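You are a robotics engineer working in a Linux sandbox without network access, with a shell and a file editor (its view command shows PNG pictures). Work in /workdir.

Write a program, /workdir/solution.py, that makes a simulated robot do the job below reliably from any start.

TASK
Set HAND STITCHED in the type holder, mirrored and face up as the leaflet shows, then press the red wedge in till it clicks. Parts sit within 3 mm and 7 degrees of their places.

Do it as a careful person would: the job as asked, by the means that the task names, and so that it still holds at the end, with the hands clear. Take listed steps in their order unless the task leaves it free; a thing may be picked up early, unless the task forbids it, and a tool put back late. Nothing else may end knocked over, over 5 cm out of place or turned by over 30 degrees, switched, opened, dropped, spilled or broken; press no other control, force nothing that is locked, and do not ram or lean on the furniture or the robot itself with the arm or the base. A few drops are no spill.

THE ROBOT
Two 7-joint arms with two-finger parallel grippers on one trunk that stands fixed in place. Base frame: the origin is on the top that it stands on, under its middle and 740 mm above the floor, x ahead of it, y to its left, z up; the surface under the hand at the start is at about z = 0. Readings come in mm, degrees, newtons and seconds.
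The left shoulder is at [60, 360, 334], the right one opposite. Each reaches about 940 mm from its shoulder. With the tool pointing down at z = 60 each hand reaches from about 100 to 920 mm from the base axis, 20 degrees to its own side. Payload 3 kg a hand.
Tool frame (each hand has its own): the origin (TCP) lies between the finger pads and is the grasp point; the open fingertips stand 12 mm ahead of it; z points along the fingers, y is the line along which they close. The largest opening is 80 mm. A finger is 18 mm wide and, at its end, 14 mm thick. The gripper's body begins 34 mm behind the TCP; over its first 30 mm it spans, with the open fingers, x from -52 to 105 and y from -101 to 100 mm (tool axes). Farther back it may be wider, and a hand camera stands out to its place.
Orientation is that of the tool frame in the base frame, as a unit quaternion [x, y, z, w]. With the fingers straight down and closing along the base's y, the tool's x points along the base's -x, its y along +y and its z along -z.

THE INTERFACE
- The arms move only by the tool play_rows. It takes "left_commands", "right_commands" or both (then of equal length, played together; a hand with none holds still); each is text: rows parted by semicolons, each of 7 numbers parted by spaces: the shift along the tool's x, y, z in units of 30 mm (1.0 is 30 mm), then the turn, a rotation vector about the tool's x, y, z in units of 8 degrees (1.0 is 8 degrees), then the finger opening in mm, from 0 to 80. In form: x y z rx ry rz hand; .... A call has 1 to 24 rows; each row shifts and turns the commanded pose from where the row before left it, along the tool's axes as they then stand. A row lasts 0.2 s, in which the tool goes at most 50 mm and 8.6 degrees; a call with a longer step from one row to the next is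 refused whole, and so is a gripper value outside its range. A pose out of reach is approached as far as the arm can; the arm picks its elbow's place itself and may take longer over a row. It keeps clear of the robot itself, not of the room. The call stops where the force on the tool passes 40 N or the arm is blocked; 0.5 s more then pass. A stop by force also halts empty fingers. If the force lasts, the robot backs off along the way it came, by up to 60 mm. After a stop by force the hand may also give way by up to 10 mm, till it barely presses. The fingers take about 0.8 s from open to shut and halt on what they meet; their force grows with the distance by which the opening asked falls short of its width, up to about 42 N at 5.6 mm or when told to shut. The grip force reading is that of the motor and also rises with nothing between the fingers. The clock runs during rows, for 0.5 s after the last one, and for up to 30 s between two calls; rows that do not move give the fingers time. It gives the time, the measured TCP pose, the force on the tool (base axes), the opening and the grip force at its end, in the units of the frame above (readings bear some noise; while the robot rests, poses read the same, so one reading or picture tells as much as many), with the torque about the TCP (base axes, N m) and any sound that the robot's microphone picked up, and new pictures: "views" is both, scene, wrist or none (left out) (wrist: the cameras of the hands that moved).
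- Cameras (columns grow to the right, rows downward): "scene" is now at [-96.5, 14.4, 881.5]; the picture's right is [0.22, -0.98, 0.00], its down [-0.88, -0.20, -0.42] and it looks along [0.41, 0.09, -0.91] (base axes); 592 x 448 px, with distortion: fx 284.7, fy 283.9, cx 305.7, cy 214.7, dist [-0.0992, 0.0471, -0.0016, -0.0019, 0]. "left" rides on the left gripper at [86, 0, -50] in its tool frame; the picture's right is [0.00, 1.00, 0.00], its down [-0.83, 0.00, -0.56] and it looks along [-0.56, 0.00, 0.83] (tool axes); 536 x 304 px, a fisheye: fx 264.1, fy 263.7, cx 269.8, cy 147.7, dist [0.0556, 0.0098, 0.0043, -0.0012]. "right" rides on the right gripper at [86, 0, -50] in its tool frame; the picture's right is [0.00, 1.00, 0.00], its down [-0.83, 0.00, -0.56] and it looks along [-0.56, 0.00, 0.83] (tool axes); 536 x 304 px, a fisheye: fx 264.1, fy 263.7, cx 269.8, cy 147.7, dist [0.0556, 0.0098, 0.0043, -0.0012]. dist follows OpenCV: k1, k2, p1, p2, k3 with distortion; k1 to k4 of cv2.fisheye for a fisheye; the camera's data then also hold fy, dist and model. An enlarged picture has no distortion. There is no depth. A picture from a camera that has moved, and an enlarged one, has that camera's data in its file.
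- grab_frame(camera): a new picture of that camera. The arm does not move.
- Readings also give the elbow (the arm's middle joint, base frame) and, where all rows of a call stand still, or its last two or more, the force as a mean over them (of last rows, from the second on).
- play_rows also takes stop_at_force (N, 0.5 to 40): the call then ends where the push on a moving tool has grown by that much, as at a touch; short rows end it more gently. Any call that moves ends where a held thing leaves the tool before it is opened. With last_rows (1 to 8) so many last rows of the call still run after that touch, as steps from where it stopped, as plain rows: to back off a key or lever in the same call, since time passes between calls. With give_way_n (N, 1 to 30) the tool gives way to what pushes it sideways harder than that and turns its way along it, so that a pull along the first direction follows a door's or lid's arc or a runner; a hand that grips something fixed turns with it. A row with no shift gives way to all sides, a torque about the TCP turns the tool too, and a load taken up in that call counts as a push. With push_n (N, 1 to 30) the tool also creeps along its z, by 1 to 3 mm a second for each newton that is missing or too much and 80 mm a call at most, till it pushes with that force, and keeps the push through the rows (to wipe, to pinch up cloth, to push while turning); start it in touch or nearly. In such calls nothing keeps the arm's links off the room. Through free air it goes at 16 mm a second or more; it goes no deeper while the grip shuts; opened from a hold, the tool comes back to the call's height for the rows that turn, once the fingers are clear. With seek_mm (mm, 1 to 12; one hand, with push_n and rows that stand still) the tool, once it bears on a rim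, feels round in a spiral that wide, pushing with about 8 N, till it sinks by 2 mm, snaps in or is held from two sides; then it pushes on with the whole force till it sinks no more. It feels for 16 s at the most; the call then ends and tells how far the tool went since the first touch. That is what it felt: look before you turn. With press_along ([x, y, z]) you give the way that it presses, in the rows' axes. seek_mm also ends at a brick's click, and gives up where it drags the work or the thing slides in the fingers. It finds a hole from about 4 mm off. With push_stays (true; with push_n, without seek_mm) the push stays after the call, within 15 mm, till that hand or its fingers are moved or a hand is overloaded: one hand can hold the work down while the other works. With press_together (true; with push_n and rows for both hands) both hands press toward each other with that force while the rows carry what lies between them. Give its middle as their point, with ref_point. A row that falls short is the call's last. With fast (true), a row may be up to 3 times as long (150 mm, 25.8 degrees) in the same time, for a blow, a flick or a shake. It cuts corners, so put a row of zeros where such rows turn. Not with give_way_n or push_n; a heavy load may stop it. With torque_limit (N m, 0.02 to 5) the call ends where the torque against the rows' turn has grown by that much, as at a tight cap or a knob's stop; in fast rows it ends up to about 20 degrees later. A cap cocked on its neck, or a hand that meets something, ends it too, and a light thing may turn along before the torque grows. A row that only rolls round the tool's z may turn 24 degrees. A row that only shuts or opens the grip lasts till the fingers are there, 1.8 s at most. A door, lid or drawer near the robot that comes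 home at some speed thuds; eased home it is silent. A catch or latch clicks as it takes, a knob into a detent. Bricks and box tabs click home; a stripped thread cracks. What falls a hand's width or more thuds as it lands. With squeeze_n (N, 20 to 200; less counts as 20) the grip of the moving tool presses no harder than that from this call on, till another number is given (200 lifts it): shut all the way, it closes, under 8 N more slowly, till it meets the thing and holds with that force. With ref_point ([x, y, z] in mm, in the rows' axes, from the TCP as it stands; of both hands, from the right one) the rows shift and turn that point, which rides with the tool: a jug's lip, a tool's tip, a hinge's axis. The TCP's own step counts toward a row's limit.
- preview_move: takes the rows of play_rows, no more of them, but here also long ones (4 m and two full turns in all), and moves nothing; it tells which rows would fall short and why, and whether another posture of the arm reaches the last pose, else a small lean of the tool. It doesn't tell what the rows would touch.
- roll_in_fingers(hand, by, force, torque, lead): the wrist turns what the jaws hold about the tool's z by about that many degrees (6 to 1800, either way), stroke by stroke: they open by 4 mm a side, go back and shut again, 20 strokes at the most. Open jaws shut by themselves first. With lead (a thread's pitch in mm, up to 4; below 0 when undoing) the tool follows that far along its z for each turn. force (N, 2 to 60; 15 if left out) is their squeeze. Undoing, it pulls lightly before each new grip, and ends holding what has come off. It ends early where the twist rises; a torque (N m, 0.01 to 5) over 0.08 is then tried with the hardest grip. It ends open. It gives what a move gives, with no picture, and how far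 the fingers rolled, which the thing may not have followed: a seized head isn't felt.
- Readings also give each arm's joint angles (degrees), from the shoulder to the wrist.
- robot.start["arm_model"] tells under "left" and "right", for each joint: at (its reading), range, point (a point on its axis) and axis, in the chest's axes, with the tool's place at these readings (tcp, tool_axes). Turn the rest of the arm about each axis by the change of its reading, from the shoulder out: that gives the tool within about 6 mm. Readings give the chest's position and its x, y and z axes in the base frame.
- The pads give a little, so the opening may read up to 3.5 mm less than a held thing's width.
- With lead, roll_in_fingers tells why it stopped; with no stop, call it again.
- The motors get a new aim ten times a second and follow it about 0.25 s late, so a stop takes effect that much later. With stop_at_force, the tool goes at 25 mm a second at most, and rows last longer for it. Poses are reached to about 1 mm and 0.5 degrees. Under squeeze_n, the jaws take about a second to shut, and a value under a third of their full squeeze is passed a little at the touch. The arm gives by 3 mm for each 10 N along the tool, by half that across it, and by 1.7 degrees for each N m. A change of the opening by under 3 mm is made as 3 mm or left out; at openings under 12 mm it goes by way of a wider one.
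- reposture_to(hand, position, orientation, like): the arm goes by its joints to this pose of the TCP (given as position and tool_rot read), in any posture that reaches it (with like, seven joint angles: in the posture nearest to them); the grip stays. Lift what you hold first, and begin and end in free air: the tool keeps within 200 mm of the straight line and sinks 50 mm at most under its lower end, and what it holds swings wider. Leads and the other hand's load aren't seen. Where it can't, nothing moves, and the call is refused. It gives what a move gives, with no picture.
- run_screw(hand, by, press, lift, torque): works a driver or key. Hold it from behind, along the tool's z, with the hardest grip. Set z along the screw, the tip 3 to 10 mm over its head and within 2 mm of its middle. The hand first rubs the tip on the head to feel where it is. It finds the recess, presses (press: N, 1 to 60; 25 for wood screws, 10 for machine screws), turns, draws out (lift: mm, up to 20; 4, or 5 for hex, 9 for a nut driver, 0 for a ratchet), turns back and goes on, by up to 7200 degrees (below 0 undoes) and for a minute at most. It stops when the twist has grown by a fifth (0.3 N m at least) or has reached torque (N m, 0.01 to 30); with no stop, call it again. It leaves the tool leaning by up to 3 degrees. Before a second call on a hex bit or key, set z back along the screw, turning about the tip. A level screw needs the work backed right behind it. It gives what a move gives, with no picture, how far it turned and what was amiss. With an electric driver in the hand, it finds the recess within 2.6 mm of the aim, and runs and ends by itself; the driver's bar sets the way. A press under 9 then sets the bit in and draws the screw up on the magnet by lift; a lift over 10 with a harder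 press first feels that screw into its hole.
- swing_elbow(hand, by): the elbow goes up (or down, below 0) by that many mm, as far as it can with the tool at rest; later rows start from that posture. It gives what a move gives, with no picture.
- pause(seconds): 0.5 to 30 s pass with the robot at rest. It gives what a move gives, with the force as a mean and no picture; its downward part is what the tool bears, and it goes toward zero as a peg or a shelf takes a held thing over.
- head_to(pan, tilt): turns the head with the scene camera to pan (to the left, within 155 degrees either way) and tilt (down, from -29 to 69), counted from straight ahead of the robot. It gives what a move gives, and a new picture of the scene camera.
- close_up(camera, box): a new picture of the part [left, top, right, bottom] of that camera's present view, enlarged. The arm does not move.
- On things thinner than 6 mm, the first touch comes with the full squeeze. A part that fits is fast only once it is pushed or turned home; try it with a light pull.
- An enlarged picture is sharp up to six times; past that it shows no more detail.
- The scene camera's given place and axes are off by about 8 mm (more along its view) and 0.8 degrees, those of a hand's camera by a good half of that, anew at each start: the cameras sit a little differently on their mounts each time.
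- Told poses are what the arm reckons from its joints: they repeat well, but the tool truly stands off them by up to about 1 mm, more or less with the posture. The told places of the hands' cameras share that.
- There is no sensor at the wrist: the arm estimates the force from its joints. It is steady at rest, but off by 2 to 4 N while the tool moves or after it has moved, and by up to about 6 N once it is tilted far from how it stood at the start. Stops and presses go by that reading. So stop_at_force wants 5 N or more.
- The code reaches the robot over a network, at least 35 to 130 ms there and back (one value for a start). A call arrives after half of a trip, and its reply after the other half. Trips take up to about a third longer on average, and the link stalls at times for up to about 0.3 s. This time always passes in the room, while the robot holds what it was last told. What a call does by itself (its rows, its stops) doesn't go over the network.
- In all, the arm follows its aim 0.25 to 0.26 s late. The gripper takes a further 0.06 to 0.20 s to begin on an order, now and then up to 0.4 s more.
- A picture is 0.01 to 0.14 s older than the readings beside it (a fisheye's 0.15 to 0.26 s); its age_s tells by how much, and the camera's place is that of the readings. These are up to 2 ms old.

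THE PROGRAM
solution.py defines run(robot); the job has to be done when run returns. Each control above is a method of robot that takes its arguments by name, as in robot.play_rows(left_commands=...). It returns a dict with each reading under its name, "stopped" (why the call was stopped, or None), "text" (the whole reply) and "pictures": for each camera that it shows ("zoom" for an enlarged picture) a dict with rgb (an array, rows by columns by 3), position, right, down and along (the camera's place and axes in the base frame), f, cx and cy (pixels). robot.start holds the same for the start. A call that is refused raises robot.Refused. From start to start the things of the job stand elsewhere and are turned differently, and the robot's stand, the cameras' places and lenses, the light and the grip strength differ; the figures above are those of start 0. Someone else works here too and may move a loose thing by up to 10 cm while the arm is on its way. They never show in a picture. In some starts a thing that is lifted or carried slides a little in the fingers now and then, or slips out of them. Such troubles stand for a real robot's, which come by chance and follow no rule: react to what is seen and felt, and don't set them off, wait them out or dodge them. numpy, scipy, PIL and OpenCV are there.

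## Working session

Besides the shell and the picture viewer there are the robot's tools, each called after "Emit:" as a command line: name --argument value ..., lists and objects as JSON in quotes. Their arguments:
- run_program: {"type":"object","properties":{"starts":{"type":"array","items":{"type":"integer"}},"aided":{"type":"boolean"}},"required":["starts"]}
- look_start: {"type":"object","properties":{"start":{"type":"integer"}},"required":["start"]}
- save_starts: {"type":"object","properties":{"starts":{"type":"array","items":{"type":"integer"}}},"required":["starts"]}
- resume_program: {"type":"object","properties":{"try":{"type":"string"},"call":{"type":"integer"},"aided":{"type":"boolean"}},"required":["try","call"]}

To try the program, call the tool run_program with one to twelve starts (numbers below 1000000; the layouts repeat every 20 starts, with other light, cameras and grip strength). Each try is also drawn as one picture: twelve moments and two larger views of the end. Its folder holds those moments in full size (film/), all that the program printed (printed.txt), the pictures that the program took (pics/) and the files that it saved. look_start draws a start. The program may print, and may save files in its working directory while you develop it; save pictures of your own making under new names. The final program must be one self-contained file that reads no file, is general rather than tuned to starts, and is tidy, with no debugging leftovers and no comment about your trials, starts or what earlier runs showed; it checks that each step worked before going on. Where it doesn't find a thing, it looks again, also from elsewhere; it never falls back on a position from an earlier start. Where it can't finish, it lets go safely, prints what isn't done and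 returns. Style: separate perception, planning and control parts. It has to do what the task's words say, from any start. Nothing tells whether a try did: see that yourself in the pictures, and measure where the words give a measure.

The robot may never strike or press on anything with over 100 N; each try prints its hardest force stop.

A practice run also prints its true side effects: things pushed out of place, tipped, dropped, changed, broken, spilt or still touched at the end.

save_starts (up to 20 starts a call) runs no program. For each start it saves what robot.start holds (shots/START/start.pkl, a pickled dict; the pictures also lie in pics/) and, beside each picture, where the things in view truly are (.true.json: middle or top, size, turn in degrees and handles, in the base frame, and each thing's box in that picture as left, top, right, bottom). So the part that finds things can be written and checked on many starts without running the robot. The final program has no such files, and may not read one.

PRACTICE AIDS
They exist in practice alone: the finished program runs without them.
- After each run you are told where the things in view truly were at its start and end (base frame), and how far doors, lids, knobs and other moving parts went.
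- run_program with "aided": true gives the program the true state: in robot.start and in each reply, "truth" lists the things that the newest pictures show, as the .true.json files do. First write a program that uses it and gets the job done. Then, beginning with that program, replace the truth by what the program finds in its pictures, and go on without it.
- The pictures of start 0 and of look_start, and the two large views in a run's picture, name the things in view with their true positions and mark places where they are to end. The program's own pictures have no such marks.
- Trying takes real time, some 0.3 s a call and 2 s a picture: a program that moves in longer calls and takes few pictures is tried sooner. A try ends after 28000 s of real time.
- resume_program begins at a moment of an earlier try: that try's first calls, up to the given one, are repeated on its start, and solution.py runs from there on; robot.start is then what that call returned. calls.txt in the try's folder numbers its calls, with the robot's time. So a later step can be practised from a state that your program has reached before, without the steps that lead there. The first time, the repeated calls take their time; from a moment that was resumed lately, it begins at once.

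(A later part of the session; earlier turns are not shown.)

```bash
cd /workdir && cat src/30_checks.py src/38_bench.py src/40_arm.py
```

```text
# ======================================================================================
# Perception: checking a piece where it is expected
# ======================================================================================


def find_again(view, piece, boxes):
    """A loose piece as a close view shows it, in the like pose nearest to the expected; or None."""
    if piece.kind in STROKES and piece.upright:
        read = read_face(view, piece, 6.0, piece.kind, (-7.5, 0.0, 7.5))
        found = fit_resting(view, read, boxes)
        return found if read.match > 0.55 and found.match > 0.5 else None
    middle = view.on_level(view.project(piece.place), piece.foot + 10.0)
    found = identify(view, piece.shape.metal, middle, piece.foot, boxes)
    if found is None or found.kind != piece.kind:
        return None
    count = 1 if abs(piece.pose[2, 2]) < 0.5 else SYMMETRY.get(piece.kind, 2)
    turned = [found.moved(turn(z=angle)) for angle in range(0, 360, 360 // count)]
    found = min(turned, key=lambda other: np.linalg.norm(difference(piece.pose, other.pose)[3:]))
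    return found if np.linalg.norm(difference(piece.pose, found.pose)[3:]) < 25.0 else None


def fit_held(view, held, play):
    """The piece between the fingers, in the tool's frame; it may have slid by about play (mm)."""
    view = view.placed(np.eye(4), view.mount)
    points, directions = shown_edges(view, held, ())
    if len(points) < 25:
        return Piece(held.kind, held.pose, 0.0)
    steps = np.arange(-2 * play, 2 * play + 0.1, 0.5)
    offsets = grid(steps, [0.0], steps).reshape(-1, 3)
    options = []
    for pitch in np.arange(-6 * play, 6 * play + 0.1, 3.0):
        frame = held.moved(turn(y=pitch)).pose
        support = edge_support(view, apply(frame, points), directions @ frame[:3, :3].T, offsets, 0.25)
        support -= 0.3 * (offsets**2).sum(1) / play**2 + 0.03 * (pitch / play) ** 2
        options.append((support.max(), shift(*offsets[support.argmax()]) @ frame))
    rough = Piece(held.kind, max(options, key=lambda option: option[0])[1])
    points, directions = shown_edges(view, rough, ())

    def moved(step):
        return rough.moved(shift(*step[:3]) @ turn(y=step[3])).pose

    step, (matches,) = fit_edges([(view, points, directions)], lambda step: [(moved(step), view.camera)],
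                                 (0.5, 0.3, 0.5, 2.0), (0.9, 0.5))
    return Piece(held.kind, moved(step), float(matches.mean()))


def rim_likeness(view, holder, piece):
    """Whether the place of a piece's top looks like the holder's blue plate (0) or its steel rim (1)."""
    looks = []
    for ys, z in ((range(-5, 6, 2), piece.corners[:, 2].max()), ((-24, -22, 22, 24), PLATE[2]), ((-12, 12), RIM_OUTSIDE[2])):
        points = grid(piece.place[0] + np.linspace(-1.0, 3.5, 6), ys, [z]).reshape(-1, 3)
        red, blue, light = sample(view.hues, view.project(apply(holder, points))).T
        looks.append([np.median(red - blue), np.median(light)])
    top, plate, rim = np.array(looks)
    return np.clip((top - plate) / np.maximum(rim - plate, [0.06, 0.4]), -0.5, 1.3).mean()


def find_set(view, holder, index):
    """The piece at that place of the line, in the holder's frame, or None."""
    nominal = line_piece(index)
    piece = nominal.carried_by(holder)
    if piece.shape.metal == "brass":
        found = read_face(view, piece, 5.0, piece.kind, (0.0,)).seen_from(holder)
        return found if found.match > 0.55 and abs(found.place[1]) < 2.0 else None
    x, y, z = piece.shape.half
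    points, directions = along_segments([[(end, -y, z), (end, y, z)] for end in (-x, x)], 1.0, 1.0)
    steps = np.arange(-4.0 if index else -2.0, 6.1, 0.25)
    support = edge_support(view, apply(piece.pose, points), directions @ holder[:3, :3].T,
                           np.outer(steps, holder[:3, 0]), 0.3) / len(points) - 0.015 * steps**2
    found = Piece(piece.kind, nominal.pose @ shift(steps[support.argmax()]), support.max())
    if piece.kind == SPACER:
        shown = rim_likeness(view, holder, nominal) > 0.4
    else:
        knob = apply(holder @ found.pose, square_map(3.0, 1.0) + UP * piece.shape.corners[:, 2].max())
        shown = np.median(sample(view.hues, view.project(knob))[..., 0]) > 0.4
    return found if shown else None


# ======================================================================================
# Planning: what is known, and what the arms can reach
# ======================================================================================


@dataclass
class Bench:
    """What is known to be on the table. The first count pieces of the line are set."""

    holder: np.ndarray
    trays: list
    clutter: np.ndarray
    loose: list = field(default_factory=list)
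    count: int = 0

    @property
    def row(self):
        return [line_piece(index).carried_by(self.holder) for index in range(self.count)]

    def level_at(self, point):
        """The height of what a piece would rest on there, or None on clutter."""
        if within(self.holder, point, *PLATE[:2]):
            return PLATE[2]
        if any(within(tray, point, TRAY_HALF, TRAY_HALF) for tray in self.trays):
            return TRAY_FLOOR
        cell = np.clip(np.round((point - TABLE[0, 0])[:2] / CELL).astype(int), 0, np.array(self.clutter.shape) - 1)
        return None if self.clutter[tuple(cell)] > 0 else 0.0

    def note(self, pieces):
        """Adds pieces that were seen; where one is known already, the clearer sighting stays."""
        for piece in pieces:
            if within(self.holder, piece.place, *SLOT[:2]) and any(
                    np.linalg.norm(piece.place - other.place) < 8.0 for other in self.row):
                continue
            same = [other for other in self.loose if np.linalg.norm((piece.place - other.place)[:2]) < 9.0]
            if all(piece.match > other.match for other in same):
                self.loose = [other for other in self.loose if other not in same] + [piece]

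    def candidates(self, kind):
        """The loose pieces of that kind, or else those that may turn out to be."""
        known = [piece for piece in self.loose if piece.kind == kind]
        unread = [piece for piece in self.loose if piece.shape.metal == "brass" and not piece.upright]
        return known or (unread if SHAPES[kind].metal == "brass" else [])

    def missing(self):
        """How many of the pieces still to be set have not been seen."""
        unread = sum(piece.kind == UNREAD for piece in self.loose)
        lack = Counter(LINE[self.count:]) - Counter(piece.kind for piece in self.loose)
        letters = sum(number for kind, number in lack.items() if kind in STROKES)
        return lack[SPACER] + lack[WEDGE] + max(0, letters - unread)


def box_surface(low, high, spacing):
    axes = [np.linspace(first, last, int(np.ceil((last - first) / spacing)) + 1) for first, last in zip(low, high)]
    points = grid(*axes).reshape(-1, 3)
    return points[((points == low) | (points == high)).any(1)]


# The gripper's body, its rear box, the camera and the wrist, in the tool's frame.
HAND_BOXES = (
    ((-22, -104, -56), (22, 104, -33)), ((-34, -104, -105), (34, 104, -56)), ((-56, -55, -88), (-22, 55, -46)),
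    ((66, -24, -64), (97, 24, -47)), ((30, -24, -105), (112, 24, -63)), ((-48, -48, -250), (48, 48, -105)),
)


@lru_cache(maxsize=None)
def hand_points(opening):
    """Points all over the hand, in the tool's frame."""
    fingers = [apply(frame, box_surface(low, high, 4.0 if high[2] > 0 else 7.0))
               for frame, low, high in finger_boxes(np.eye(4), opening)]
    return np.vstack(fingers + [box_surface(low, high, 11.0 if high[2] > -100 else 30.0) for low, high in HAND_BOXES])


class Terrain:
    """Height maps of the table in 1 mm cells: of the work itself, and of the roughly known rest."""

    CORNER, SIZE = np.array([-30.0, -620.0]), (780, 1400)
    ROOM = ((20.0, -515.0), (690.0, 760.0))  # the hands keep within this

    def __init__(self, bench, bases, without=None):
        heights = np.zeros(self.SIZE, np.float32)
        solids = [apply(tray, rectangle(half, half, top)) for tray in bench.trays
                  for half, top in ((TRAY_HALF + 1, TRAY_RIM), (TRAY_HALF - 6, TRAY_FLOOR))]
        solids += [apply(bench.holder, rectangle(*part)) for part in (PLATE, RIM_OUTSIDE)]
        solids += [piece.corners for piece in bench.row + bench.loose if piece is not without]
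        for corners in solids:
            outline = cv2.convexHull(np.int32((corners[:, :2] - self.CORNER)[:, ::-1] * 16))
            cv2.fillConvexPoly(heights, outline, float(corners[:, 2].max()), shift=4)
        self.near, self.wide = self.grown(heights, 1), self.grown(heights, 4)
        rough = np.full(self.SIZE, 900.0, np.float32)
        low, high = self.cells(np.array(self.ROOM)).T
        rough[low[0]:high[0], low[1]:high[1]] = 0.0
        clutter = np.kron(self.grown(bench.clutter, 2), np.ones((int(CELL),) * 2, np.float32))
        x, y = self.cells(TABLE[0, 0] - CELL / 2)
        part = rough[x:x + clutter.shape[0], y:y + clutter.shape[1]]
        np.maximum(part, clutter, out=part)
        for base in bases:
            cv2.circle(rough, self.cells(base)[::-1].tolist(), 97, 480.0, -1)
        self.rough = np.where(rough > 0, rough, -100.0)

    @staticmethod
    def grown(heights, cells):
        return cv2.dilate(heights, cv2.getStructuringElement(cv2.MORPH_ELLIPSE, (2 * cells + 1,) * 2))

    def cells(self, points):
        cells = np.clip(np.round(points[..., :2] - self.CORNER).astype(int), 0, np.array(self.SIZE) - 1)
        return np.moveaxis(cells, -1, 0)

    def clearances(self, tools, points):
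        """For each tool pose, how high the points stay over the three maps: near, wide and rough."""
        tools = np.array(tools)
        placed = points @ tools[:, :3, :3].transpose(0, 2, 1) + tools[:, None, :3, 3]
        cells = tuple(self.cells(placed))
        return [(placed[..., 2] - heights[cells]).min(1) for heights in (self.near, self.wide, self.rough)]


class ArmModel:
    """Forward and inverse kinematics of one arm, for many poses at a time."""

    REST = np.array([0.0, 15.0, 0.0, 110.0, 0.0, 60.0, -45.0])
    STIFFNESS = np.array([0.1, 0.3, 1.5, 0.3, 0.6, 0.3, 0.1]) / 90.0**2
    SEEDS = ((0, 20, 0, 120, 0), (-50, -20, 70, 160, 50), (50, -20, -70, 160, -50))

    def __init__(self, start, hand):
        model = start["arm_model"][hand]
        chest = pose(start["chest position"], np.array(start["chest axes"]).T)
        self.at = np.array(model["at"])
        self.limits = np.array(model["range"])
        self.points = apply(chest, model["point"])
        self.axes = unit(np.array(model["axis"]) @ chest[:3, :3].T)
        tool_axes = Rotation.from_matrix(np.array(model["tool_axes"]).T).as_matrix()
        self.tool = chest @ pose(model["tcp"], tool_axes)
        self.shoulder = self.points[0]
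        self.sense = np.sign(self.axes[0, 2])

    def forward(self, joints):
        """The tool poses, and each joint's point and axis."""
        frames = np.tile(np.eye(4), (len(joints), 1, 1))
        points, axes = [], []
        for point, axis, angles in zip(self.points, self.axes, (joints - self.at).T):
            points.append(frames[:, :3, :3] @ point + frames[:, :3, 3])
            axes.append(frames[:, :3, :3] @ axis)
            link = np.tile(np.eye(4), (len(joints), 1, 1))
            link[:, :3, :3] = Rotation.from_rotvec(np.outer(angles, axis), degrees=True).as_matrix()
            link[:, :3, 3] = point - link[:, :3, :3] @ point
            frames = frames @ link
        return frames @ self.tool, np.stack(points, 1), np.stack(axes, 1)

    def strain(self, joints):
        """How awkward each posture is, and the gradient of that."""
        low = 6.0 * np.exp((self.limits[:, 0] - joints) / 7.0)
        high = 6.0 * np.exp((joints - self.limits[:, 1]) / 7.0)
        stretch = np.zeros_like(joints)
        stretch[:, 3] = np.exp((42.0 - joints[:, 3]) / 7.0)
        bend = joints - self.REST
        value = (low + high + stretch + self.STIFFNESS * bend**2).sum(1)
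        return value, (high - low - stretch) / 7.0 + 2.0 * self.STIFFNESS * bend

    def refine(self, joints, targets, rounds=45):
        for index in range(rounds):
            tools, points, axes = self.forward(joints)
            spin = Rotation.from_matrix(targets[:, :3, :3] @ tools[:, :3, :3].transpose(0, 2, 1))
            error = np.hstack([(targets - tools)[:, :3, 3] / 300.0, spin.as_rotvec()])
            swing = np.cross(axes, tools[:, None, :3, 3] - points) / 300.0
            jacobian = np.concatenate([swing, axes], 2).transpose(0, 2, 1)
            gram = jacobian @ jacobian.transpose(0, 2, 1) + 1e-3 * np.eye(6)
            ease = -np.clip(2.5 * self.strain(joints)[1], -0.1, 0.1) * (index < rounds - 10)
            rest = error - (jacobian @ ease[..., None])[..., 0]
            step = ease + (jacobian.transpose(0, 2, 1) @ np.linalg.solve(gram, rest[..., None]))[..., 0]
            step /= np.maximum(1.0, np.abs(step).max(1, keepdims=True) / 0.3)
            joints = np.clip(joints + np.degrees(step), *self.limits.T)
        return joints, np.linalg.norm(error, axis=1) < 0.004

    def solve(self, targets):
        """The easiest posture for each pose and its strain, which is infinite out of reach."""
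        targets = np.array(targets)
        away = targets[:, :2, 3] - self.shoulder[:2]
        bearing = np.degrees(np.arctan2(away[:, 1], away[:, 0]))
        yaws = np.array([heading(target) for target in targets])
        roll = wrap(self.sense * (bearing - yaws), self.limits[6].mean())
        seeds = []
        for seed in self.SEEDS:
            joints = np.tile([*seed, 40.0, 0.0], (len(targets), 1))
            joints[:, 0] += self.sense * bearing
            joints[:, 6] = roll
            seeds.append(joints)
        joints, reached = self.refine(np.vstack(seeds), np.tile(targets, (len(seeds), 1, 1)))
        strain = np.where(reached, self.strain(joints)[0], np.inf).reshape(len(seeds), -1)
        best, index = strain.argmin(0), np.arange(len(targets))
        return joints.reshape(len(seeds), -1, 7)[best, index], strain[best, index]

    def lowest_joint(self, joints):
        """How high the lowest of the elbow and wrist joints is."""
        return self.forward(np.atleast_2d(joints))[1][:, 2:6, 2].min(1)

    def sweep(self, here, roll, path, step):
        """Poses in steps from here through the path; the tool yaws the way that its roll allows."""
        poses = []
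        for goal in path:
            bearings = [np.arctan2(*(end[:2, 3] - self.shoulder[:2])[::-1]) for end in (here, goal)]
            swept = np.degrees(bearings[1] - bearings[0])
            yaw = wrap(heading(goal) - heading(here))
            if abs(yaw) + abs(swept) > 20.0:
                yaw = wrap(yaw, swept - self.sense * (self.limits[6].mean() - roll))
            roll += self.sense * (swept - yaw)
            tilt = difference(turn(z=yaw) @ here, goal)[3:]
            travel = goal[:3, 3] - here[:3, 3]
            count = int(np.ceil(max(np.linalg.norm(travel) / step, np.hypot(yaw, np.linalg.norm(tilt)) / 8.0) - 1e-6))
            for part in np.arange(1, count + 1) / max(count, 1):
                poses.append(pose(here[:3, 3] + travel * part, (turn(z=yaw * part) @ here @ turn(*tilt * part))[:3, :3]))
            here = goal
        return poses
```

```bash
cd /workdir && cat src/45_planner.py src/60_control.py
```

```text
# ======================================================================================
# Planning: views, grips and routes
# ======================================================================================

GRIP_HEIGHT = 23.0  # of the TCP over the foot of a standing piece, which keeps the fingers over the rim
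PAD_DEPTH = 7.0  # how far ahead of the TCP the pads hold it
FINGER_ROOM = 9.0  # the fingers open by this much more than a piece's width
HOVER = 48.0  # the height over a grip from which the hand looks at it
TUMBLES = ((45.0, -35.0), (-30.0, 50.0))  # the leans at which a piece is taken up and put down


def looking_at(point, yaw, lean, distance):
    """The tool pose whose camera has that point in its middle."""
    tool = tool_pose((0, 0, 0), yaw, lean)
    return shift(*(point - apply(tool @ NOMINAL_MOUNT, [0, 0, distance]))) @ tool


def width_in(held):
    return float(np.ptp(held.corners[:, 1]))


def in_fingers(tool, piece):
    """The piece in the tool's frame, once the pads have squared and centred it."""
    held = piece.seen_from(tool)
    axis = held.pose[:3, np.abs(held.pose[1, :3]).argmax()]
    spin = Rotation.align_vectors([[0.0, np.sign(axis[1]), 0.0]], [axis])[0].as_matrix()
    pads = shift(z=PAD_DEPTH)
    held = held.carried_by(pads @ pose(axes=spin) @ inverse(pads))
    return held.moved(shift(y=-held.place[1]))


def opening_for(tool, piece):
    return round(width_in(in_fingers(tool, piece)) + FINGER_ROOM)


def level_yaws(piece):
    """The tool's four yaws at which the fingers close square on a resting piece."""
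    axis = piece.pose[:3, np.abs(piece.pose[2, :3]).argmin()]
    return np.degrees(np.arctan2(axis[1], axis[0])) + np.arange(0.0, 360.0, 90.0)


@dataclass
class Carry:
    """One piece taken up at one tool pose and put down at another; sets: into the line."""

    cost: float
    hand: str
    piece: Piece
    pick: np.ndarray
    put: np.ndarray
    sets: bool = False

    @property
    def outcome(self):
        return in_fingers(self.pick, self.piece).carried_by(self.put)


def cost_of(carry):
    return carry.cost


class Planner:
    """Chooses hands and poses. A cost under about 1 is easy; an infinite one is impossible."""

    def __init__(self, arms):
        self.arms = arms
        self.bench = None
        self.failures = []  # (hand, tool pose) at which something went wrong

    def terrain(self, without=None):
        return Terrain(self.bench, [arm.shoulder for arm in self.arms.values()], without)

    def costs(self, hand, tools, opening, terrain):
        """The cost of each pose: the arm's strain and how near the hand comes to other things."""
        near, wide, rough = terrain.clearances(tools, hand_points(opening))
        costs = np.where((near > 1.0) & (rough > -3.0), (wide < 1.5) + np.exp((3.0 - rough.clip(-3.0)) / 3.0), np.inf)
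        free = np.flatnonzero(np.isfinite(costs))
        if len(free):
            joints, strain = self.arms[hand].solve([tools[index] for index in free])
            costs[free] += strain + np.exp((150.0 - self.arms[hand].lowest_joint(joints)) / 15.0)
        for name, failed in self.failures:
            if name == hand:
                costs += [2.0 * (np.abs(difference(failed, tool)) < 20.0).all() for tool in tools]
        return np.where(costs < 8.0, costs, np.inf)

    def view(self, point, distance, busy):
        """The hand and the tool pose for a steep look at a point, or None."""
        leans = [(yaw, lean) for lean in (30.0, 15.0) for yaw in range(0, 360, 15)]
        tools = [looking_at(point, yaw, lean, distance) for yaw, lean in leans]
        terrain, options = self.terrain(), []
        for hand in HANDS:
            costs = self.costs(hand, tools, 80, terrain) + [0.02 * (30.0 - lean) for _, lean in leans]
            options.append((costs.min() + 0.4 * (hand != busy), hand, tools[costs.argmin()]))
        cost, hand, tool = min(options, key=lambda option: option[0])
        return (hand, tool) if np.isfinite(cost) else None

    def settings(self, piece):
        """The ways to carry a standing piece straight into its place in the line.

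        The fingers are wider than the piece, so they take it off its middle, clear of its neighbour.
        """
        goal = line_piece(self.bench.count).carried_by(self.bench.holder)
        aside = 9.7 - piece.shape.half[0] if self.bench.count else 0.0
        grips = [tool_pose((aside, 0, GRIP_HEIGHT - piece.shape.half[2]), yaw) for yaw in (0.0, 180.0)]
        pairs = [(twin @ grip, goal.pose @ grip) for twin in piece.twins() for grip in grips]
        opening, terrain = round(piece.shape.size[1] + FINGER_ROOM), self.terrain(piece)
        options = []
        for hand in HANDS:
            picks = self.costs(hand, [pick for pick, _ in pairs], opening, terrain)
            puts = self.costs(hand, [shift(5.0 * goal.pose[0, 0], 5.0 * goal.pose[1, 0], 1.0) @ put
                                     for _, put in pairs], opening, terrain)
            options += [Carry(cost, hand, piece, *pair, True) for cost, pair in zip(picks + puts, pairs)]
        return options

    def free_spots(self, piece, terrain):
        """Points with room round them, as near to the piece as that allows, and a cost for each."""
        spots = grid(np.arange(230.0, 421.0, 20.0), np.arange(-300.0, 401.0, 20.0), [0.0]).reshape(-1, 3)
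        cells = tuple(terrain.cells(spots))
        spots[:, 2] = terrain.near[cells]
        taken = (terrain.near > TRAY_FLOOR) | (terrain.rough > 0)
        room = cv2.distanceTransform(np.uint8(~taken), cv2.DIST_L2, 5)[cells]
        costs = np.where(room > 25.0, np.clip(1 - room / 60.0, 0, 1) + np.linalg.norm(spots - piece.place, axis=1) / 600, np.inf)
        chosen = []
        while len(chosen) < 12 and np.isfinite(costs.min()):
            chosen.append((costs.min(), spots[costs.argmin()]))
            costs[np.linalg.norm(spots - chosen[-1][1], axis=1) < 35.0] = np.inf
        return chosen

    def put_downs(self, piece, grips):
        """The ways to take a piece up and put it down elsewhere; a grip is (cost, tool pose, later lean)."""
        terrain, options = self.terrain(piece), []
        spots = self.free_spots(piece, terrain)
        for hand in HANDS:
            usable = []
            for opening in {opening_for(pick, piece) for _, pick, _ in grips}:
                alike = [grip for grip in grips if opening_for(grip[1], piece) == opening]
                costs = self.costs(hand, [pick for _, pick, _ in alike], opening, terrain)
                usable += [(cost + grip[0], *grip[1:], opening) for cost, grip in zip(costs, alike) if cost < np.inf]
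            for cost, pick, lean, opening in sorted(usable, key=lambda grip: grip[0])[:2] if spots else ():
                held, puts, extra = in_fingers(pick, piece), [], []
                for yaw in range(-180, 180, 30):
                    tool = tool_pose((0, 0, 0), heading(pick) + yaw, lean)
                    there = held.carried_by(tool)
                    puts += [shift(*spot - [*there.place[:2], there.foot]) @ tool for _, spot in spots]
                    extra += [cost + spot_cost + abs(yaw) / 900.0 for spot_cost, _ in spots]
                costs = self.costs(hand, puts, opening, terrain) + extra
                options += [Carry(total, hand, piece, pick, put) for total, put in zip(costs, puts)]
        return options

    def tumbles(self, piece):
        """The ways to turn a piece by about a right angle, toward standing, between two leans of the hand."""
        grips, top = [], piece.corners[:, 2].max()
        for yaw in level_yaws(piece):
            ahead = turn(z=yaw)[:3, 0]
            for lean, later in TUMBLES:
                down = -np.sign(lean) * ahead
                if down @ piece.pose[:3, 2] < -0.5 or piece.pose[2, 2] < -0.5:
                    end = ((piece.corners - piece.place) @ down).max()
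                    point = piece.place + down * (end - min(22.0, 2 * end + 6.0))
                    grips.append((0.0, tool_pose((*point[:2], max(piece.foot + 17.5, top - 2.0)), yaw, lean), later))
        return self.put_downs(piece, grips)

    def transfers(self, piece):
        """The ways to move a piece to a free spot as it stands or lies; in a tight spot the hand is tilted."""
        pads = (*piece.place[:2], piece.foot + np.clip(np.ptp(piece.corners[:, 2]) - PAD_DEPTH, 7.5, 16.0))
        grips = []
        for yaw, lean, roll, aside in product(level_yaws(piece), (0, 25), range(-18, 19, 6), (0, -5, 5)):
            tool = tool_pose(pads, yaw, lean) @ turn(x=roll) @ shift(aside, 0, -PAD_DEPTH)
            grips.append((lean / 40 + (roll / 15) ** 2 + abs(aside) / 10, tool, lean))
        return self.put_downs(piece, grips)

    def advances(self, piece):
        options = self.settings(piece) if piece.upright else self.tumbles(piece)
        return sorted((carry for carry in options if np.isfinite(carry.cost)), key=cost_of)

    def detour(self, piece):
        """The best transfer after which the piece can be advanced, or None."""
        options = []
        for carry in sorted(self.transfers(piece), key=cost_of)[:40:4]:
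            if np.isfinite(carry.cost) and len(options) < 3:
                before = piece.pose
                piece.pose = carry.outcome.pose
                options += [replace(carry, cost=carry.cost + then.cost + 1.0) for then in self.advances(piece)[:1]]
                piece.pose = before
        return min(options, key=cost_of, default=None)

    def ways(self, pieces):
        options = [carry for piece in pieces for carry in self.advances(piece)[:4]]
        if min(map(cost_of, options), default=np.inf) > 3.0:
            options += filter(None, map(self.detour, pieces))
        return options

    def clearings(self, pieces):
        """The ways to move a neighbour off that hinders one of the pieces. Spare types are left alone."""
        options, loose = [], self.bench.loose
        for other in loose:
            near = [piece for piece in pieces if 0 < np.linalg.norm(piece.place - other.place) < 60.0]
            move = near and other.kind in LINE and min(self.transfers(other), key=cost_of, default=None)
            if move and np.isfinite(move.cost):
                self.bench.loose = [piece for piece in loose if piece is not other]
                options += [replace(move, cost=move.cost + then.cost + 1.0) for then in self.ways(near)]
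                self.bench.loose = loose
        return options

    def next_carry(self, busy):
        """The best step toward setting the next piece of the line, or None."""
        pieces = self.bench.candidates(LINE[self.bench.count])
        options = self.ways(pieces)
        if min(map(cost_of, options), default=np.inf) > 6.0:
            options += self.clearings(pieces)
        return min(options, key=lambda carry: carry.cost + 0.3 * (carry.hand != busy), default=None)

    def route(self, hand, start, roll, goal, opening, held=None):
        """Poses that lead to the goal over everything, as low as that can be done."""
        terrain, points = self.terrain(), hand_points(opening)
        if held:
            points = np.vstack([points, apply(held.pose, box_surface(*held.box[1:], 4.0))])
        _, wide, rough = terrain.clearances([start, goal], points)
        margins = min(6.0, wide.min()), min(10.0, rough.min())
        alike = np.linalg.norm(difference(start, goal)[3:]) < 40.0
        options = []
        for height in (0.0, 90.0, 120.0, 160.0, 220.0, 300.0):
            first, last = (at_height(end, max(end[2, 3], height)) for end in (start, goal))
            ways = [[] if alike else [upright(first), upright(last)]]
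            for side in (0.5, 0.2, 0.8):
                y, z = (first + side * (last - first))[1:3, 3]
                near, far = (pose((320.0, y, z), end[:3, :3]) for end in (start, goal))
                ways.append([near, upright(near), upright(far), far])
            for way in ways:
                path = [first, *way, last, goal]
                _, wide, rough = terrain.clearances(self.arms[hand].sweep(start, roll, path, 15.0) + [goal], points)
                lack = max(margins[0] - wide.min(), margins[1] - rough.min())
                if lack < 0.5:
                    return path
                options.append((lack + height / 100.0, path))
        return min(options, key=lambda option: option[0])[1]


# ======================================================================================
# Control
# ======================================================================================

LOFT = 200.0  # from this height up, the arms go by their joints


class Trouble(Exception):
    """A step did not go as planned, so the table has to be looked over again."""


class Hand:
    """One arm with its gripper and camera."""

    def __init__(self, robot, name):
        self.robot, self.name = robot, name
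        self.model = ArmModel(robot.start, name)
        self.mount = NOMINAL_MOUNT
        self.held = None  # the piece between the fingers, in the tool's frame
        self.heard = ""
        self.parked = False
        self.read(robot.start)
        self.aim, self.opening = self.tool, 80
        self.lens = View(robot.start["pictures"][name], self.tool, self.opening)

    def read(self, reply):
        axes = Rotation.from_quat(reply[f"{self.name}_tool_rot"]).as_matrix()
        self.tool = pose(reply[f"{self.name}_position"], axes)
        self.joints = np.array(reply[f"{self.name}_joint angles"])
        self.gap = reply[f"{self.name}_finger_gap"]
        self.force = np.array(reply[f"{self.name}_contact_force"])
        self.heard += str(reply.get("heard") or "")
        return reply

    def move(self, *path, step=45.0, settle=1, **guards):
        """Follows the path; returns why it was stopped, or None."""
        poses = self.model.sweep(self.aim, self.joints[6], path, step)
        poses += (poses[-1:] or [self.aim]) * settle
        self.parked = False
        for first in range(0, len(poses), 24):
            part = [self.aim] + poses[first:first + 24]
            rows = [(*difference(here, there) / [30, 30, 30, 8, 8, 8], self.opening) for here, there in zip(part, part[1:])]
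            text = ";".join(" ".join(f"{number:.5f}" for number in row) for row in rows)
            stopped = self.read(self.robot.play_rows(**{f"{self.name}_commands": text}, **guards))["stopped"]
            self.aim = self.tool if stopped else part[-1]
            if self.held and self.gap < width_in(self.held) - 4.0:
                self.held = None
                raise Trouble("a piece slipped out of the fingers")
            if stopped:
                return stopped
        return None

    def travel(self, *path, step=45.0):
        """Moves through free air, and makes sure that the tool arrives."""
        for _ in range(3):
            stopped = self.move(*path, step=step)
            if stopped:
                raise Trouble(f"the {self.name} arm was stopped: {stopped}")
            error = difference(self.aim, self.tool)
            if np.abs(error).max() < 1.5:
                self.aim = nudged(self.aim, 0.3 * error)
                return
            self.aim, path = self.tool, path[-1:]
        raise Trouble(f"the {self.name} arm falls short")

    def grip(self, opening):
        """Opens or shuts the fingers and waits for them."""
        self.opening = opening
        self.move(settle=4)

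    def raise_elbow(self):
        """Brings up an elbow that has drifted aside, as it might swing right out on a long way."""
        if abs(self.joints[2]) > 40.0:
            with suppress(self.robot.Refused):
                self.read(self.robot.swing_elbow(hand=self.name, by=200.0))

    def swing_to(self, goal):
        """Goes by the joints to a high pose, in its easiest posture; returns whether that was possible."""
        (easiest,), _ = self.model.solve([goal])
        try:
            reply = self.robot.reposture_to(hand=self.name, position=goal[:3, 3].tolist(), like=easiest.tolist(),
                                            orientation=Rotation.from_matrix(goal[:3, :3]).as_quat().tolist())
        except self.robot.Refused:
            return False
        self.read(reply)
        arrived = np.abs(difference(goal, self.tool)).max() < 5.0
        self.aim, self.parked = goal if arrived else self.tool, False
        return arrived

    def park(self):
        """Rises to a resting pose in front of the shoulder, out of the other arm's way."""
        if self.parked:
            return
        x, y, z = self.aim[:3, 3]
        raised = at_height(self.aim, max(z, 330.0 if x > 470.0 else LOFT))
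        if raised[2, 3] > z:
            self.move(raised)
        rest = tool_pose((390.0, self.model.shoulder[1], 560.0), 0.0)
        if not self.swing_to(rest):
            self.move(tool_pose((380.0, 0.0, raised[2, 3]), heading(raised)))
            if not self.swing_to(rest):
                raise Trouble(f"the {self.name} arm cannot get back to its rest")
        self.parked = True

    def look(self, box=None):
        if box is None:
            picture = self.robot.grab_frame(camera=self.name)["pictures"][self.name]
        else:
            picture = self.robot.close_up(camera=self.name, box=[int(edge) for edge in box])["pictures"]["zoom"]
        axes = np.array([picture["right"], picture["down"], picture["along"]]).T @ CAMERA_AXES.T
        tool = pose(self.tool[:3, 3], Rotation.from_matrix(axes).as_matrix())
        return View(picture, tool, self.gap, self.mount)

    def look_at(self, point, width):
        """A close-up of about that width round a point."""
        whole = self.lens.placed(self.tool, self.mount)
        side = min(width * whole.focal[0] / np.linalg.norm(point - whole.camera[:3, 3]), whole.size[1])
        centre = np.clip(whole.project(point), side / 2, whole.size - side / 2)
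        return self.look([*(centre - side / 2), *(centre + side / 2)])
```

```bash
cd /workdir && cat src/70_job.py
```

```text
# ======================================================================================
# The job
# ======================================================================================

HELD_BOX = [205, 174, 335, 304]  # the part of a hand's picture that shows the piece in the fingers
OVERVIEWS = {  # the point that a wide picture is aimed at, and the tool's yaw and lean for it
    "left": (((320, 500, 0), 0, 28), ((300, 295, 0), 0, 28), ((330, 75, 0), -40, 20)),
    "right": (((300, -185, 0), 0, 28), ((330, 35, 0), 40, 20)),
}
ENTRY_GAP = 3.0  # a piece goes into the slot this far from its neighbour, and is then slid up to it


class Typesetter:
    """Does the job with one hand at a time, while the other one rests."""

    def __init__(self, robot):
        self.hands = {name: Hand(robot, name) for name in HANDS}
        self.planner = Planner({name: hand.model for name, hand in self.hands.items()})
        self.busy = None
        self.origin = None  # the held piece as it stood before it was taken up
        self.last_seen = np.array([300.0, 0.0, 0.0])
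        self.locked = False
        self.released = 0  # at how many places of the line a piece has been let go

    @property
    def bench(self):
        return self.planner.bench

    def use(self, name):
        if self.busy not in (None, name):
            self.hands[self.busy].park()
        self.busy = name
        return self.hands[name]

    def go(self, hand, goal):
        """Brings a hand to a pose over everything; long ways to or from high poses lead by its rest."""
        if np.linalg.norm((goal - hand.aim)[:3, 3]) > 100.0:
            if max(goal[2, 3], hand.aim[2, 3]) > 170.0 and not hand.held:
                hand.park()
                hand.swing_to(at_height(goal, max(goal[2, 3], LOFT)))
            else:
                hand.raise_elbow()
        opening = round(max(hand.opening, hand.gap))
        try:
            hand.travel(*self.planner.route(hand.name, hand.aim, hand.joints[6], goal, opening, hand.held))
        except Trouble:
            self.planner.failures.append((hand.name, goal))
            raise

    # ---- Looking round ----

    def prepare(self):
        """Rests both hands, and finds how each camera sits on its hand."""
        for hand in self.hands.values():
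            hand.park()
        for hand in self.hands.values():
            for yaw in (0.0, 30.0, -30.0):
                hand.travel(looking_at(np.array([300.0, 0.8 * hand.model.shoulder[1], 0.0]), yaw, 25.0, 400.0))
                mount = fit_mount([hand.look(box) for box in FINGER_BOXES])
                if mount is not None:
                    hand.mount = mount
                    break
            hand.park()

    def overview(self, offset):
        """Wide pictures of the table from both hands."""
        views = []
        for name in HANDS:
            hand = self.use(name)
            hand.opening = 80
            hand.park()
            for point, yaw, lean in OVERVIEWS[name]:
                goal = looking_at(point + offset, yaw, lean, 400.0)
                hand.swing_to(goal)
                hand.travel(goal)
                views.append(hand.look())
        return views

    def look_down(self, point, distance):
        """Brings a camera over a point; returns its hand, or None where no hand can get there."""
        choice = self.planner.view(point, distance, self.busy)
        if choice is None:
            return None
        hand = self.use(choice[0])
        hand.opening = 80
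        self.go(hand, choice[1])
        return hand

    def search(self, point, reach):
        """Notes the loose pieces within reach of a point."""
        point = np.array([*point[:2], 20.0])
        hand = self.look_down(point, 260.0)
        if hand:
            view = hand.look_at(point, 2 * reach + 30.0)
            self.bench.note(find_pieces(view, point, reach, self.bench.level_at))

    def read_line(self):
        """Measures the holder and counts the pieces that stand in their places."""
        bench = self.bench
        hand = self.look_down(bench.holder[:3, 3], 300.0)
        if hand is None:
            raise Trouble("the holder is out of reach")
        views = [hand.look_at(apply(bench.holder, [x, 0, 25]), 160.0) for x in (-60, 60)]
        bench.holder, match = fit_holder(views, bench.holder, 8.0)
        if match < 0.35:
            raise Trouble("the holder is not where it seemed to be")
        count = 0
        while count < self.released:
            found = find_set(views[int(line_piece(count).place[0] > 0)], bench.holder, count)
            if found is None or found.match < 0.4:
                break
            count += 1
        bench.count = count

    def survey(self):
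        """Finds the holder, the trays and all pieces that are still needed."""
        for offset in np.array([(0, 0, 0), (-40, 50, 0), (40, -50, 0)], float):
            views = self.overview(offset)
            holder = spot_holder(views)
            if holder is not None:
                break
        else:
            raise Trouble("the holder is not to be seen")
        trays = spot_trays(views)
        self.planner.bench = Bench(holder, trays, clutter_heights(views, holder, trays))
        self.read_line()
        if self.bench.count < len(LINE):
            for tray in trays:
                self.search(tray[:3, 3], 95.0)
        tiles = grid([200.0, 310.0, 420.0], np.arange(-440.0, 560.0, 110.0), [0.0]).reshape(-1, 3)
        for tile in [self.last_seen, *sorted(tiles, key=lambda tile: np.linalg.norm(tile - self.last_seen))]:
            if self.bench.missing() and self.bench.level_at(tile) is not None:
                self.search(tile, 75.0)

    # ---- Handling ----

    def lower(self, hand, tool, lead_in, force):
        """Comes straight down to a pose from that far over it; returns how far short it was stopped."""
        if hand.model.lowest_joint(hand.joints)[0] - (hand.tool[2, 3] - tool[2, 3]) < 105.0:
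            self.planner.failures.append((hand.name, tool))
            raise Trouble("the arm would come too near the table")
        stopped = hand.move(shift(z=lead_in) @ tool, tool, step=8.0, stop_at_force=force)
        return hand.tool[2, 3] - tool[2, 3] if stopped else 0.0

    def let_go(self, hand):
        """Opens the fingers and rises clear of the piece."""
        width, hand.held = hand.gap, None
        hand.grip(round(width + FINGER_ROOM))
        hand.travel(shift(z=HOVER) @ hand.aim, step=20.0)

    def take(self, carry):
        """Takes the piece up, and returns the hand; returns None if the plan has to be made anew."""
        hand, piece = self.use(carry.hand), carry.piece
        self.last_seen, hand.opening = piece.place, opening_for(carry.pick, piece)
        grazing = carry.pick[2, 0] < -0.1
        self.go(hand, shift(z=HOVER) @ upright(carry.pick) if grazing else carry.pick @ shift(z=HOVER / carry.pick[2, 2]))
        others = [other.box for other in self.bench.loose + self.bench.row if other is not piece]
        found = find_again(hand.look_at(piece.place, 70.0), piece, others)
        if found is None:
            raise Trouble(f"{name_of(piece.kind)} is not where it was")
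        pick, moved = found.pose @ inverse(piece.pose) @ carry.pick, difference(piece.pose, found.pose)
        piece.pose = found.pose
        if np.abs(moved[:3]).max() > 4.0 or np.abs(moved[3:]).max() > 10.0:
            return None
        if grazing:
            hand.travel(shift(z=HOVER) @ pick)
        if self.lower(hand, pick, 25.0, 9.0) > 2.0:
            self.planner.failures.append((hand.name, pick))
            raise Trouble(f"the fingers met something beside {name_of(piece.kind)}")
        hand.grip(0)
        if abs(hand.gap + 0.9 - width_in(in_fingers(pick, piece))) > 1.3:
            self.planner.failures.append((hand.name, pick))
            self.let_go(hand)
            raise Trouble(f"{name_of(piece.kind)} is not square in the fingers")
        hand.held, self.origin = in_fingers(hand.tool, piece), piece
        self.bench.loose.remove(piece)
        hand.travel(shift(z=32.0) @ hand.aim, step=16.0)
        return hand

    def check_grip(self, hand, view):
        found = fit_held(view, hand.held, 2.0)
        if found.match < 0.3:
            found = fit_held(view, hand.held, 5.0)
        if found.match < 0.3:
            raise Trouble(f"{name_of(found.kind)} has shifted in the fingers")
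        P('HELD', difference(hand.held.pose, found.pose))

    def put_down(self, hand, goal):
        """Stands the held piece at a pose on the table, feeling for the table."""
        tool = goal.pose @ inverse(hand.held.pose)
        self.go(hand, shift(z=32.0) @ tool)
        self.lower(hand, shift(z=-0.5) @ tool, 20.0, 6.0)
        self.last_seen = goal.place
        self.let_go(hand)

    def insert(self, hand, carry):
        """Sets the held piece into the slot and slides it up to its neighbour."""
        bench, index = self.bench, self.bench.count
        place = line_piece(index)
        wanted = inverse(carry.put) @ bench.holder @ place.pose
        twin = min(hand.held.twins(), key=lambda twin: np.linalg.norm(difference(wanted, twin)[3:]))
        flip = inverse(twin) @ hand.held.pose

        def tool_for(x, lift):
            return bench.holder @ shift(x - place.place[0], 0, lift) @ place.pose @ flip @ inverse(hand.held.pose)

        for _ in range(3):
            behind = place.place[0] - place.shape.half[0] - 7.0
            self.go(hand, upright(tool_for(behind, 36.0)) @ shift(-18.0))
            self.last_seen = hand.tool[:3, 3]
            self.check_grip(hand, hand.look(HELD_BOX))
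            view = hand.look_at(apply(bench.holder, [behind + 10.0, 0.0, 30.0]), 90.0)
            boxes = [hand.held.carried_by(view.tool).box, *(piece.box for piece in bench.row)]
            holder, match = fit_holder([view], bench.holder, 3.0, boxes)
            neighbour = find_set(view, holder, index - 1) if index else place
            if match < 0.3 or neighbour is None:
                raise Trouble("the holder is not where it was")
            slack = neighbour.place[0] - line_piece(index - 1).place[0] if index else 0.0
            bench.holder = holder
            if place.kind == WEDGE:
                entry, lift = place.place[0], 3.0
            else:
                entry, lift = place.place[0] + slack + ENTRY_GAP, 1.2
            if self.lower(hand, tool_for(entry, lift), 26.0, 12.0) < 2.5:
                break
            hand.travel(shift(z=30.0) @ hand.aim, step=16.0)
        else:
            raise Trouble(f"{name_of(place.kind)} does not go into the slot")
        if place.kind != WEDGE:
            hand.move(tool_for(place.place[0] + min(slack, 0.0) - 0.8, lift), step=1.0, stop_at_force=9.0)
        self.released = max(self.released, index + 1)
        self.let_go(hand)
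        view = hand.look_at(apply(bench.holder, place.place), 90.0)
        found = find_set(view, bench.holder, index)
        if found is None or found.match < 0.3:
            raise Trouble(f"{name_of(place.kind)} is not in its place")
        bench.count += 1

    def advance(self):
        """Makes one carry toward setting the next piece."""
        carry = self.planner.next_carry(self.busy)
        if carry is None:
            raise Trouble(f"there is no way to take {name_of(LINE[self.bench.count])}")
        hand = self.take(carry)
        if hand and carry.sets:
            self.insert(hand, carry)
        elif hand:
            goal = hand.held.carried_by(carry.put)
            goal = goal.resting(self.bench.level_at(goal.place))
            self.put_down(hand, goal)
            self.search(goal.place, 30.0)

    def press_wedge(self):
        """Presses on the wedge's knob with shut fingers, harder and harder, until it clicks."""
        hand, knob = self.hands[self.busy], line_piece(len(LINE) - 1).carried_by(self.bench.holder)
        seated = tool_pose((*knob.place[:2], knob.corners[:, 2].max() + 12.0), heading(hand.aim))
        hand.grip(0)
        hand.heard = ""
        self.lower(hand, shift(z=1.0) @ seated, 15.0, 6.0)
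        for depth in np.arange(1.0, 11.0):
            if hand.heard or hand.force[2] > 30.0:
                break
            hand.move(shift(z=-depth) @ seated, settle=2)
        self.locked = bool(hand.heard)
        hand.travel(shift(z=HOVER) @ seated, step=20.0)

    def recover(self):
        """Puts back what a hand still holds, and lifts that hand clear."""
        if self.busy:
            hand = self.hands[self.busy]
            self.last_seen = hand.tool[:3, 3]
            with suppress(Trouble):
                hand.travel(at_height(hand.aim, max(hand.aim[2, 3], 75.0)), step=20.0)
                if hand.held:
                    self.put_down(hand, self.origin)

    def work(self):
        """Returns what is not done, or None."""
        self.prepare()
        problem = None
        for _ in range(5):
            try:
                self.survey()
                while self.bench.count < len(LINE):
                    self.advance()
                self.press_wedge()
                self.read_line()
                return None
            except Trouble as trouble:
                problem = str(trouble)
                self.recover()
        return problem


def name_of(kind):
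    return {SPACER: "a spacer", WEDGE: "the wedge", UNREAD: "a type"}.get(kind, f"the type {kind}")


def run(robot):
    setter = Typesetter(robot)
    problem = setter.work()
    setter.hands[setter.busy].park()
    print(f"Not done: {problem}." if problem else "The line is set and the wedge has clicked in.")
```

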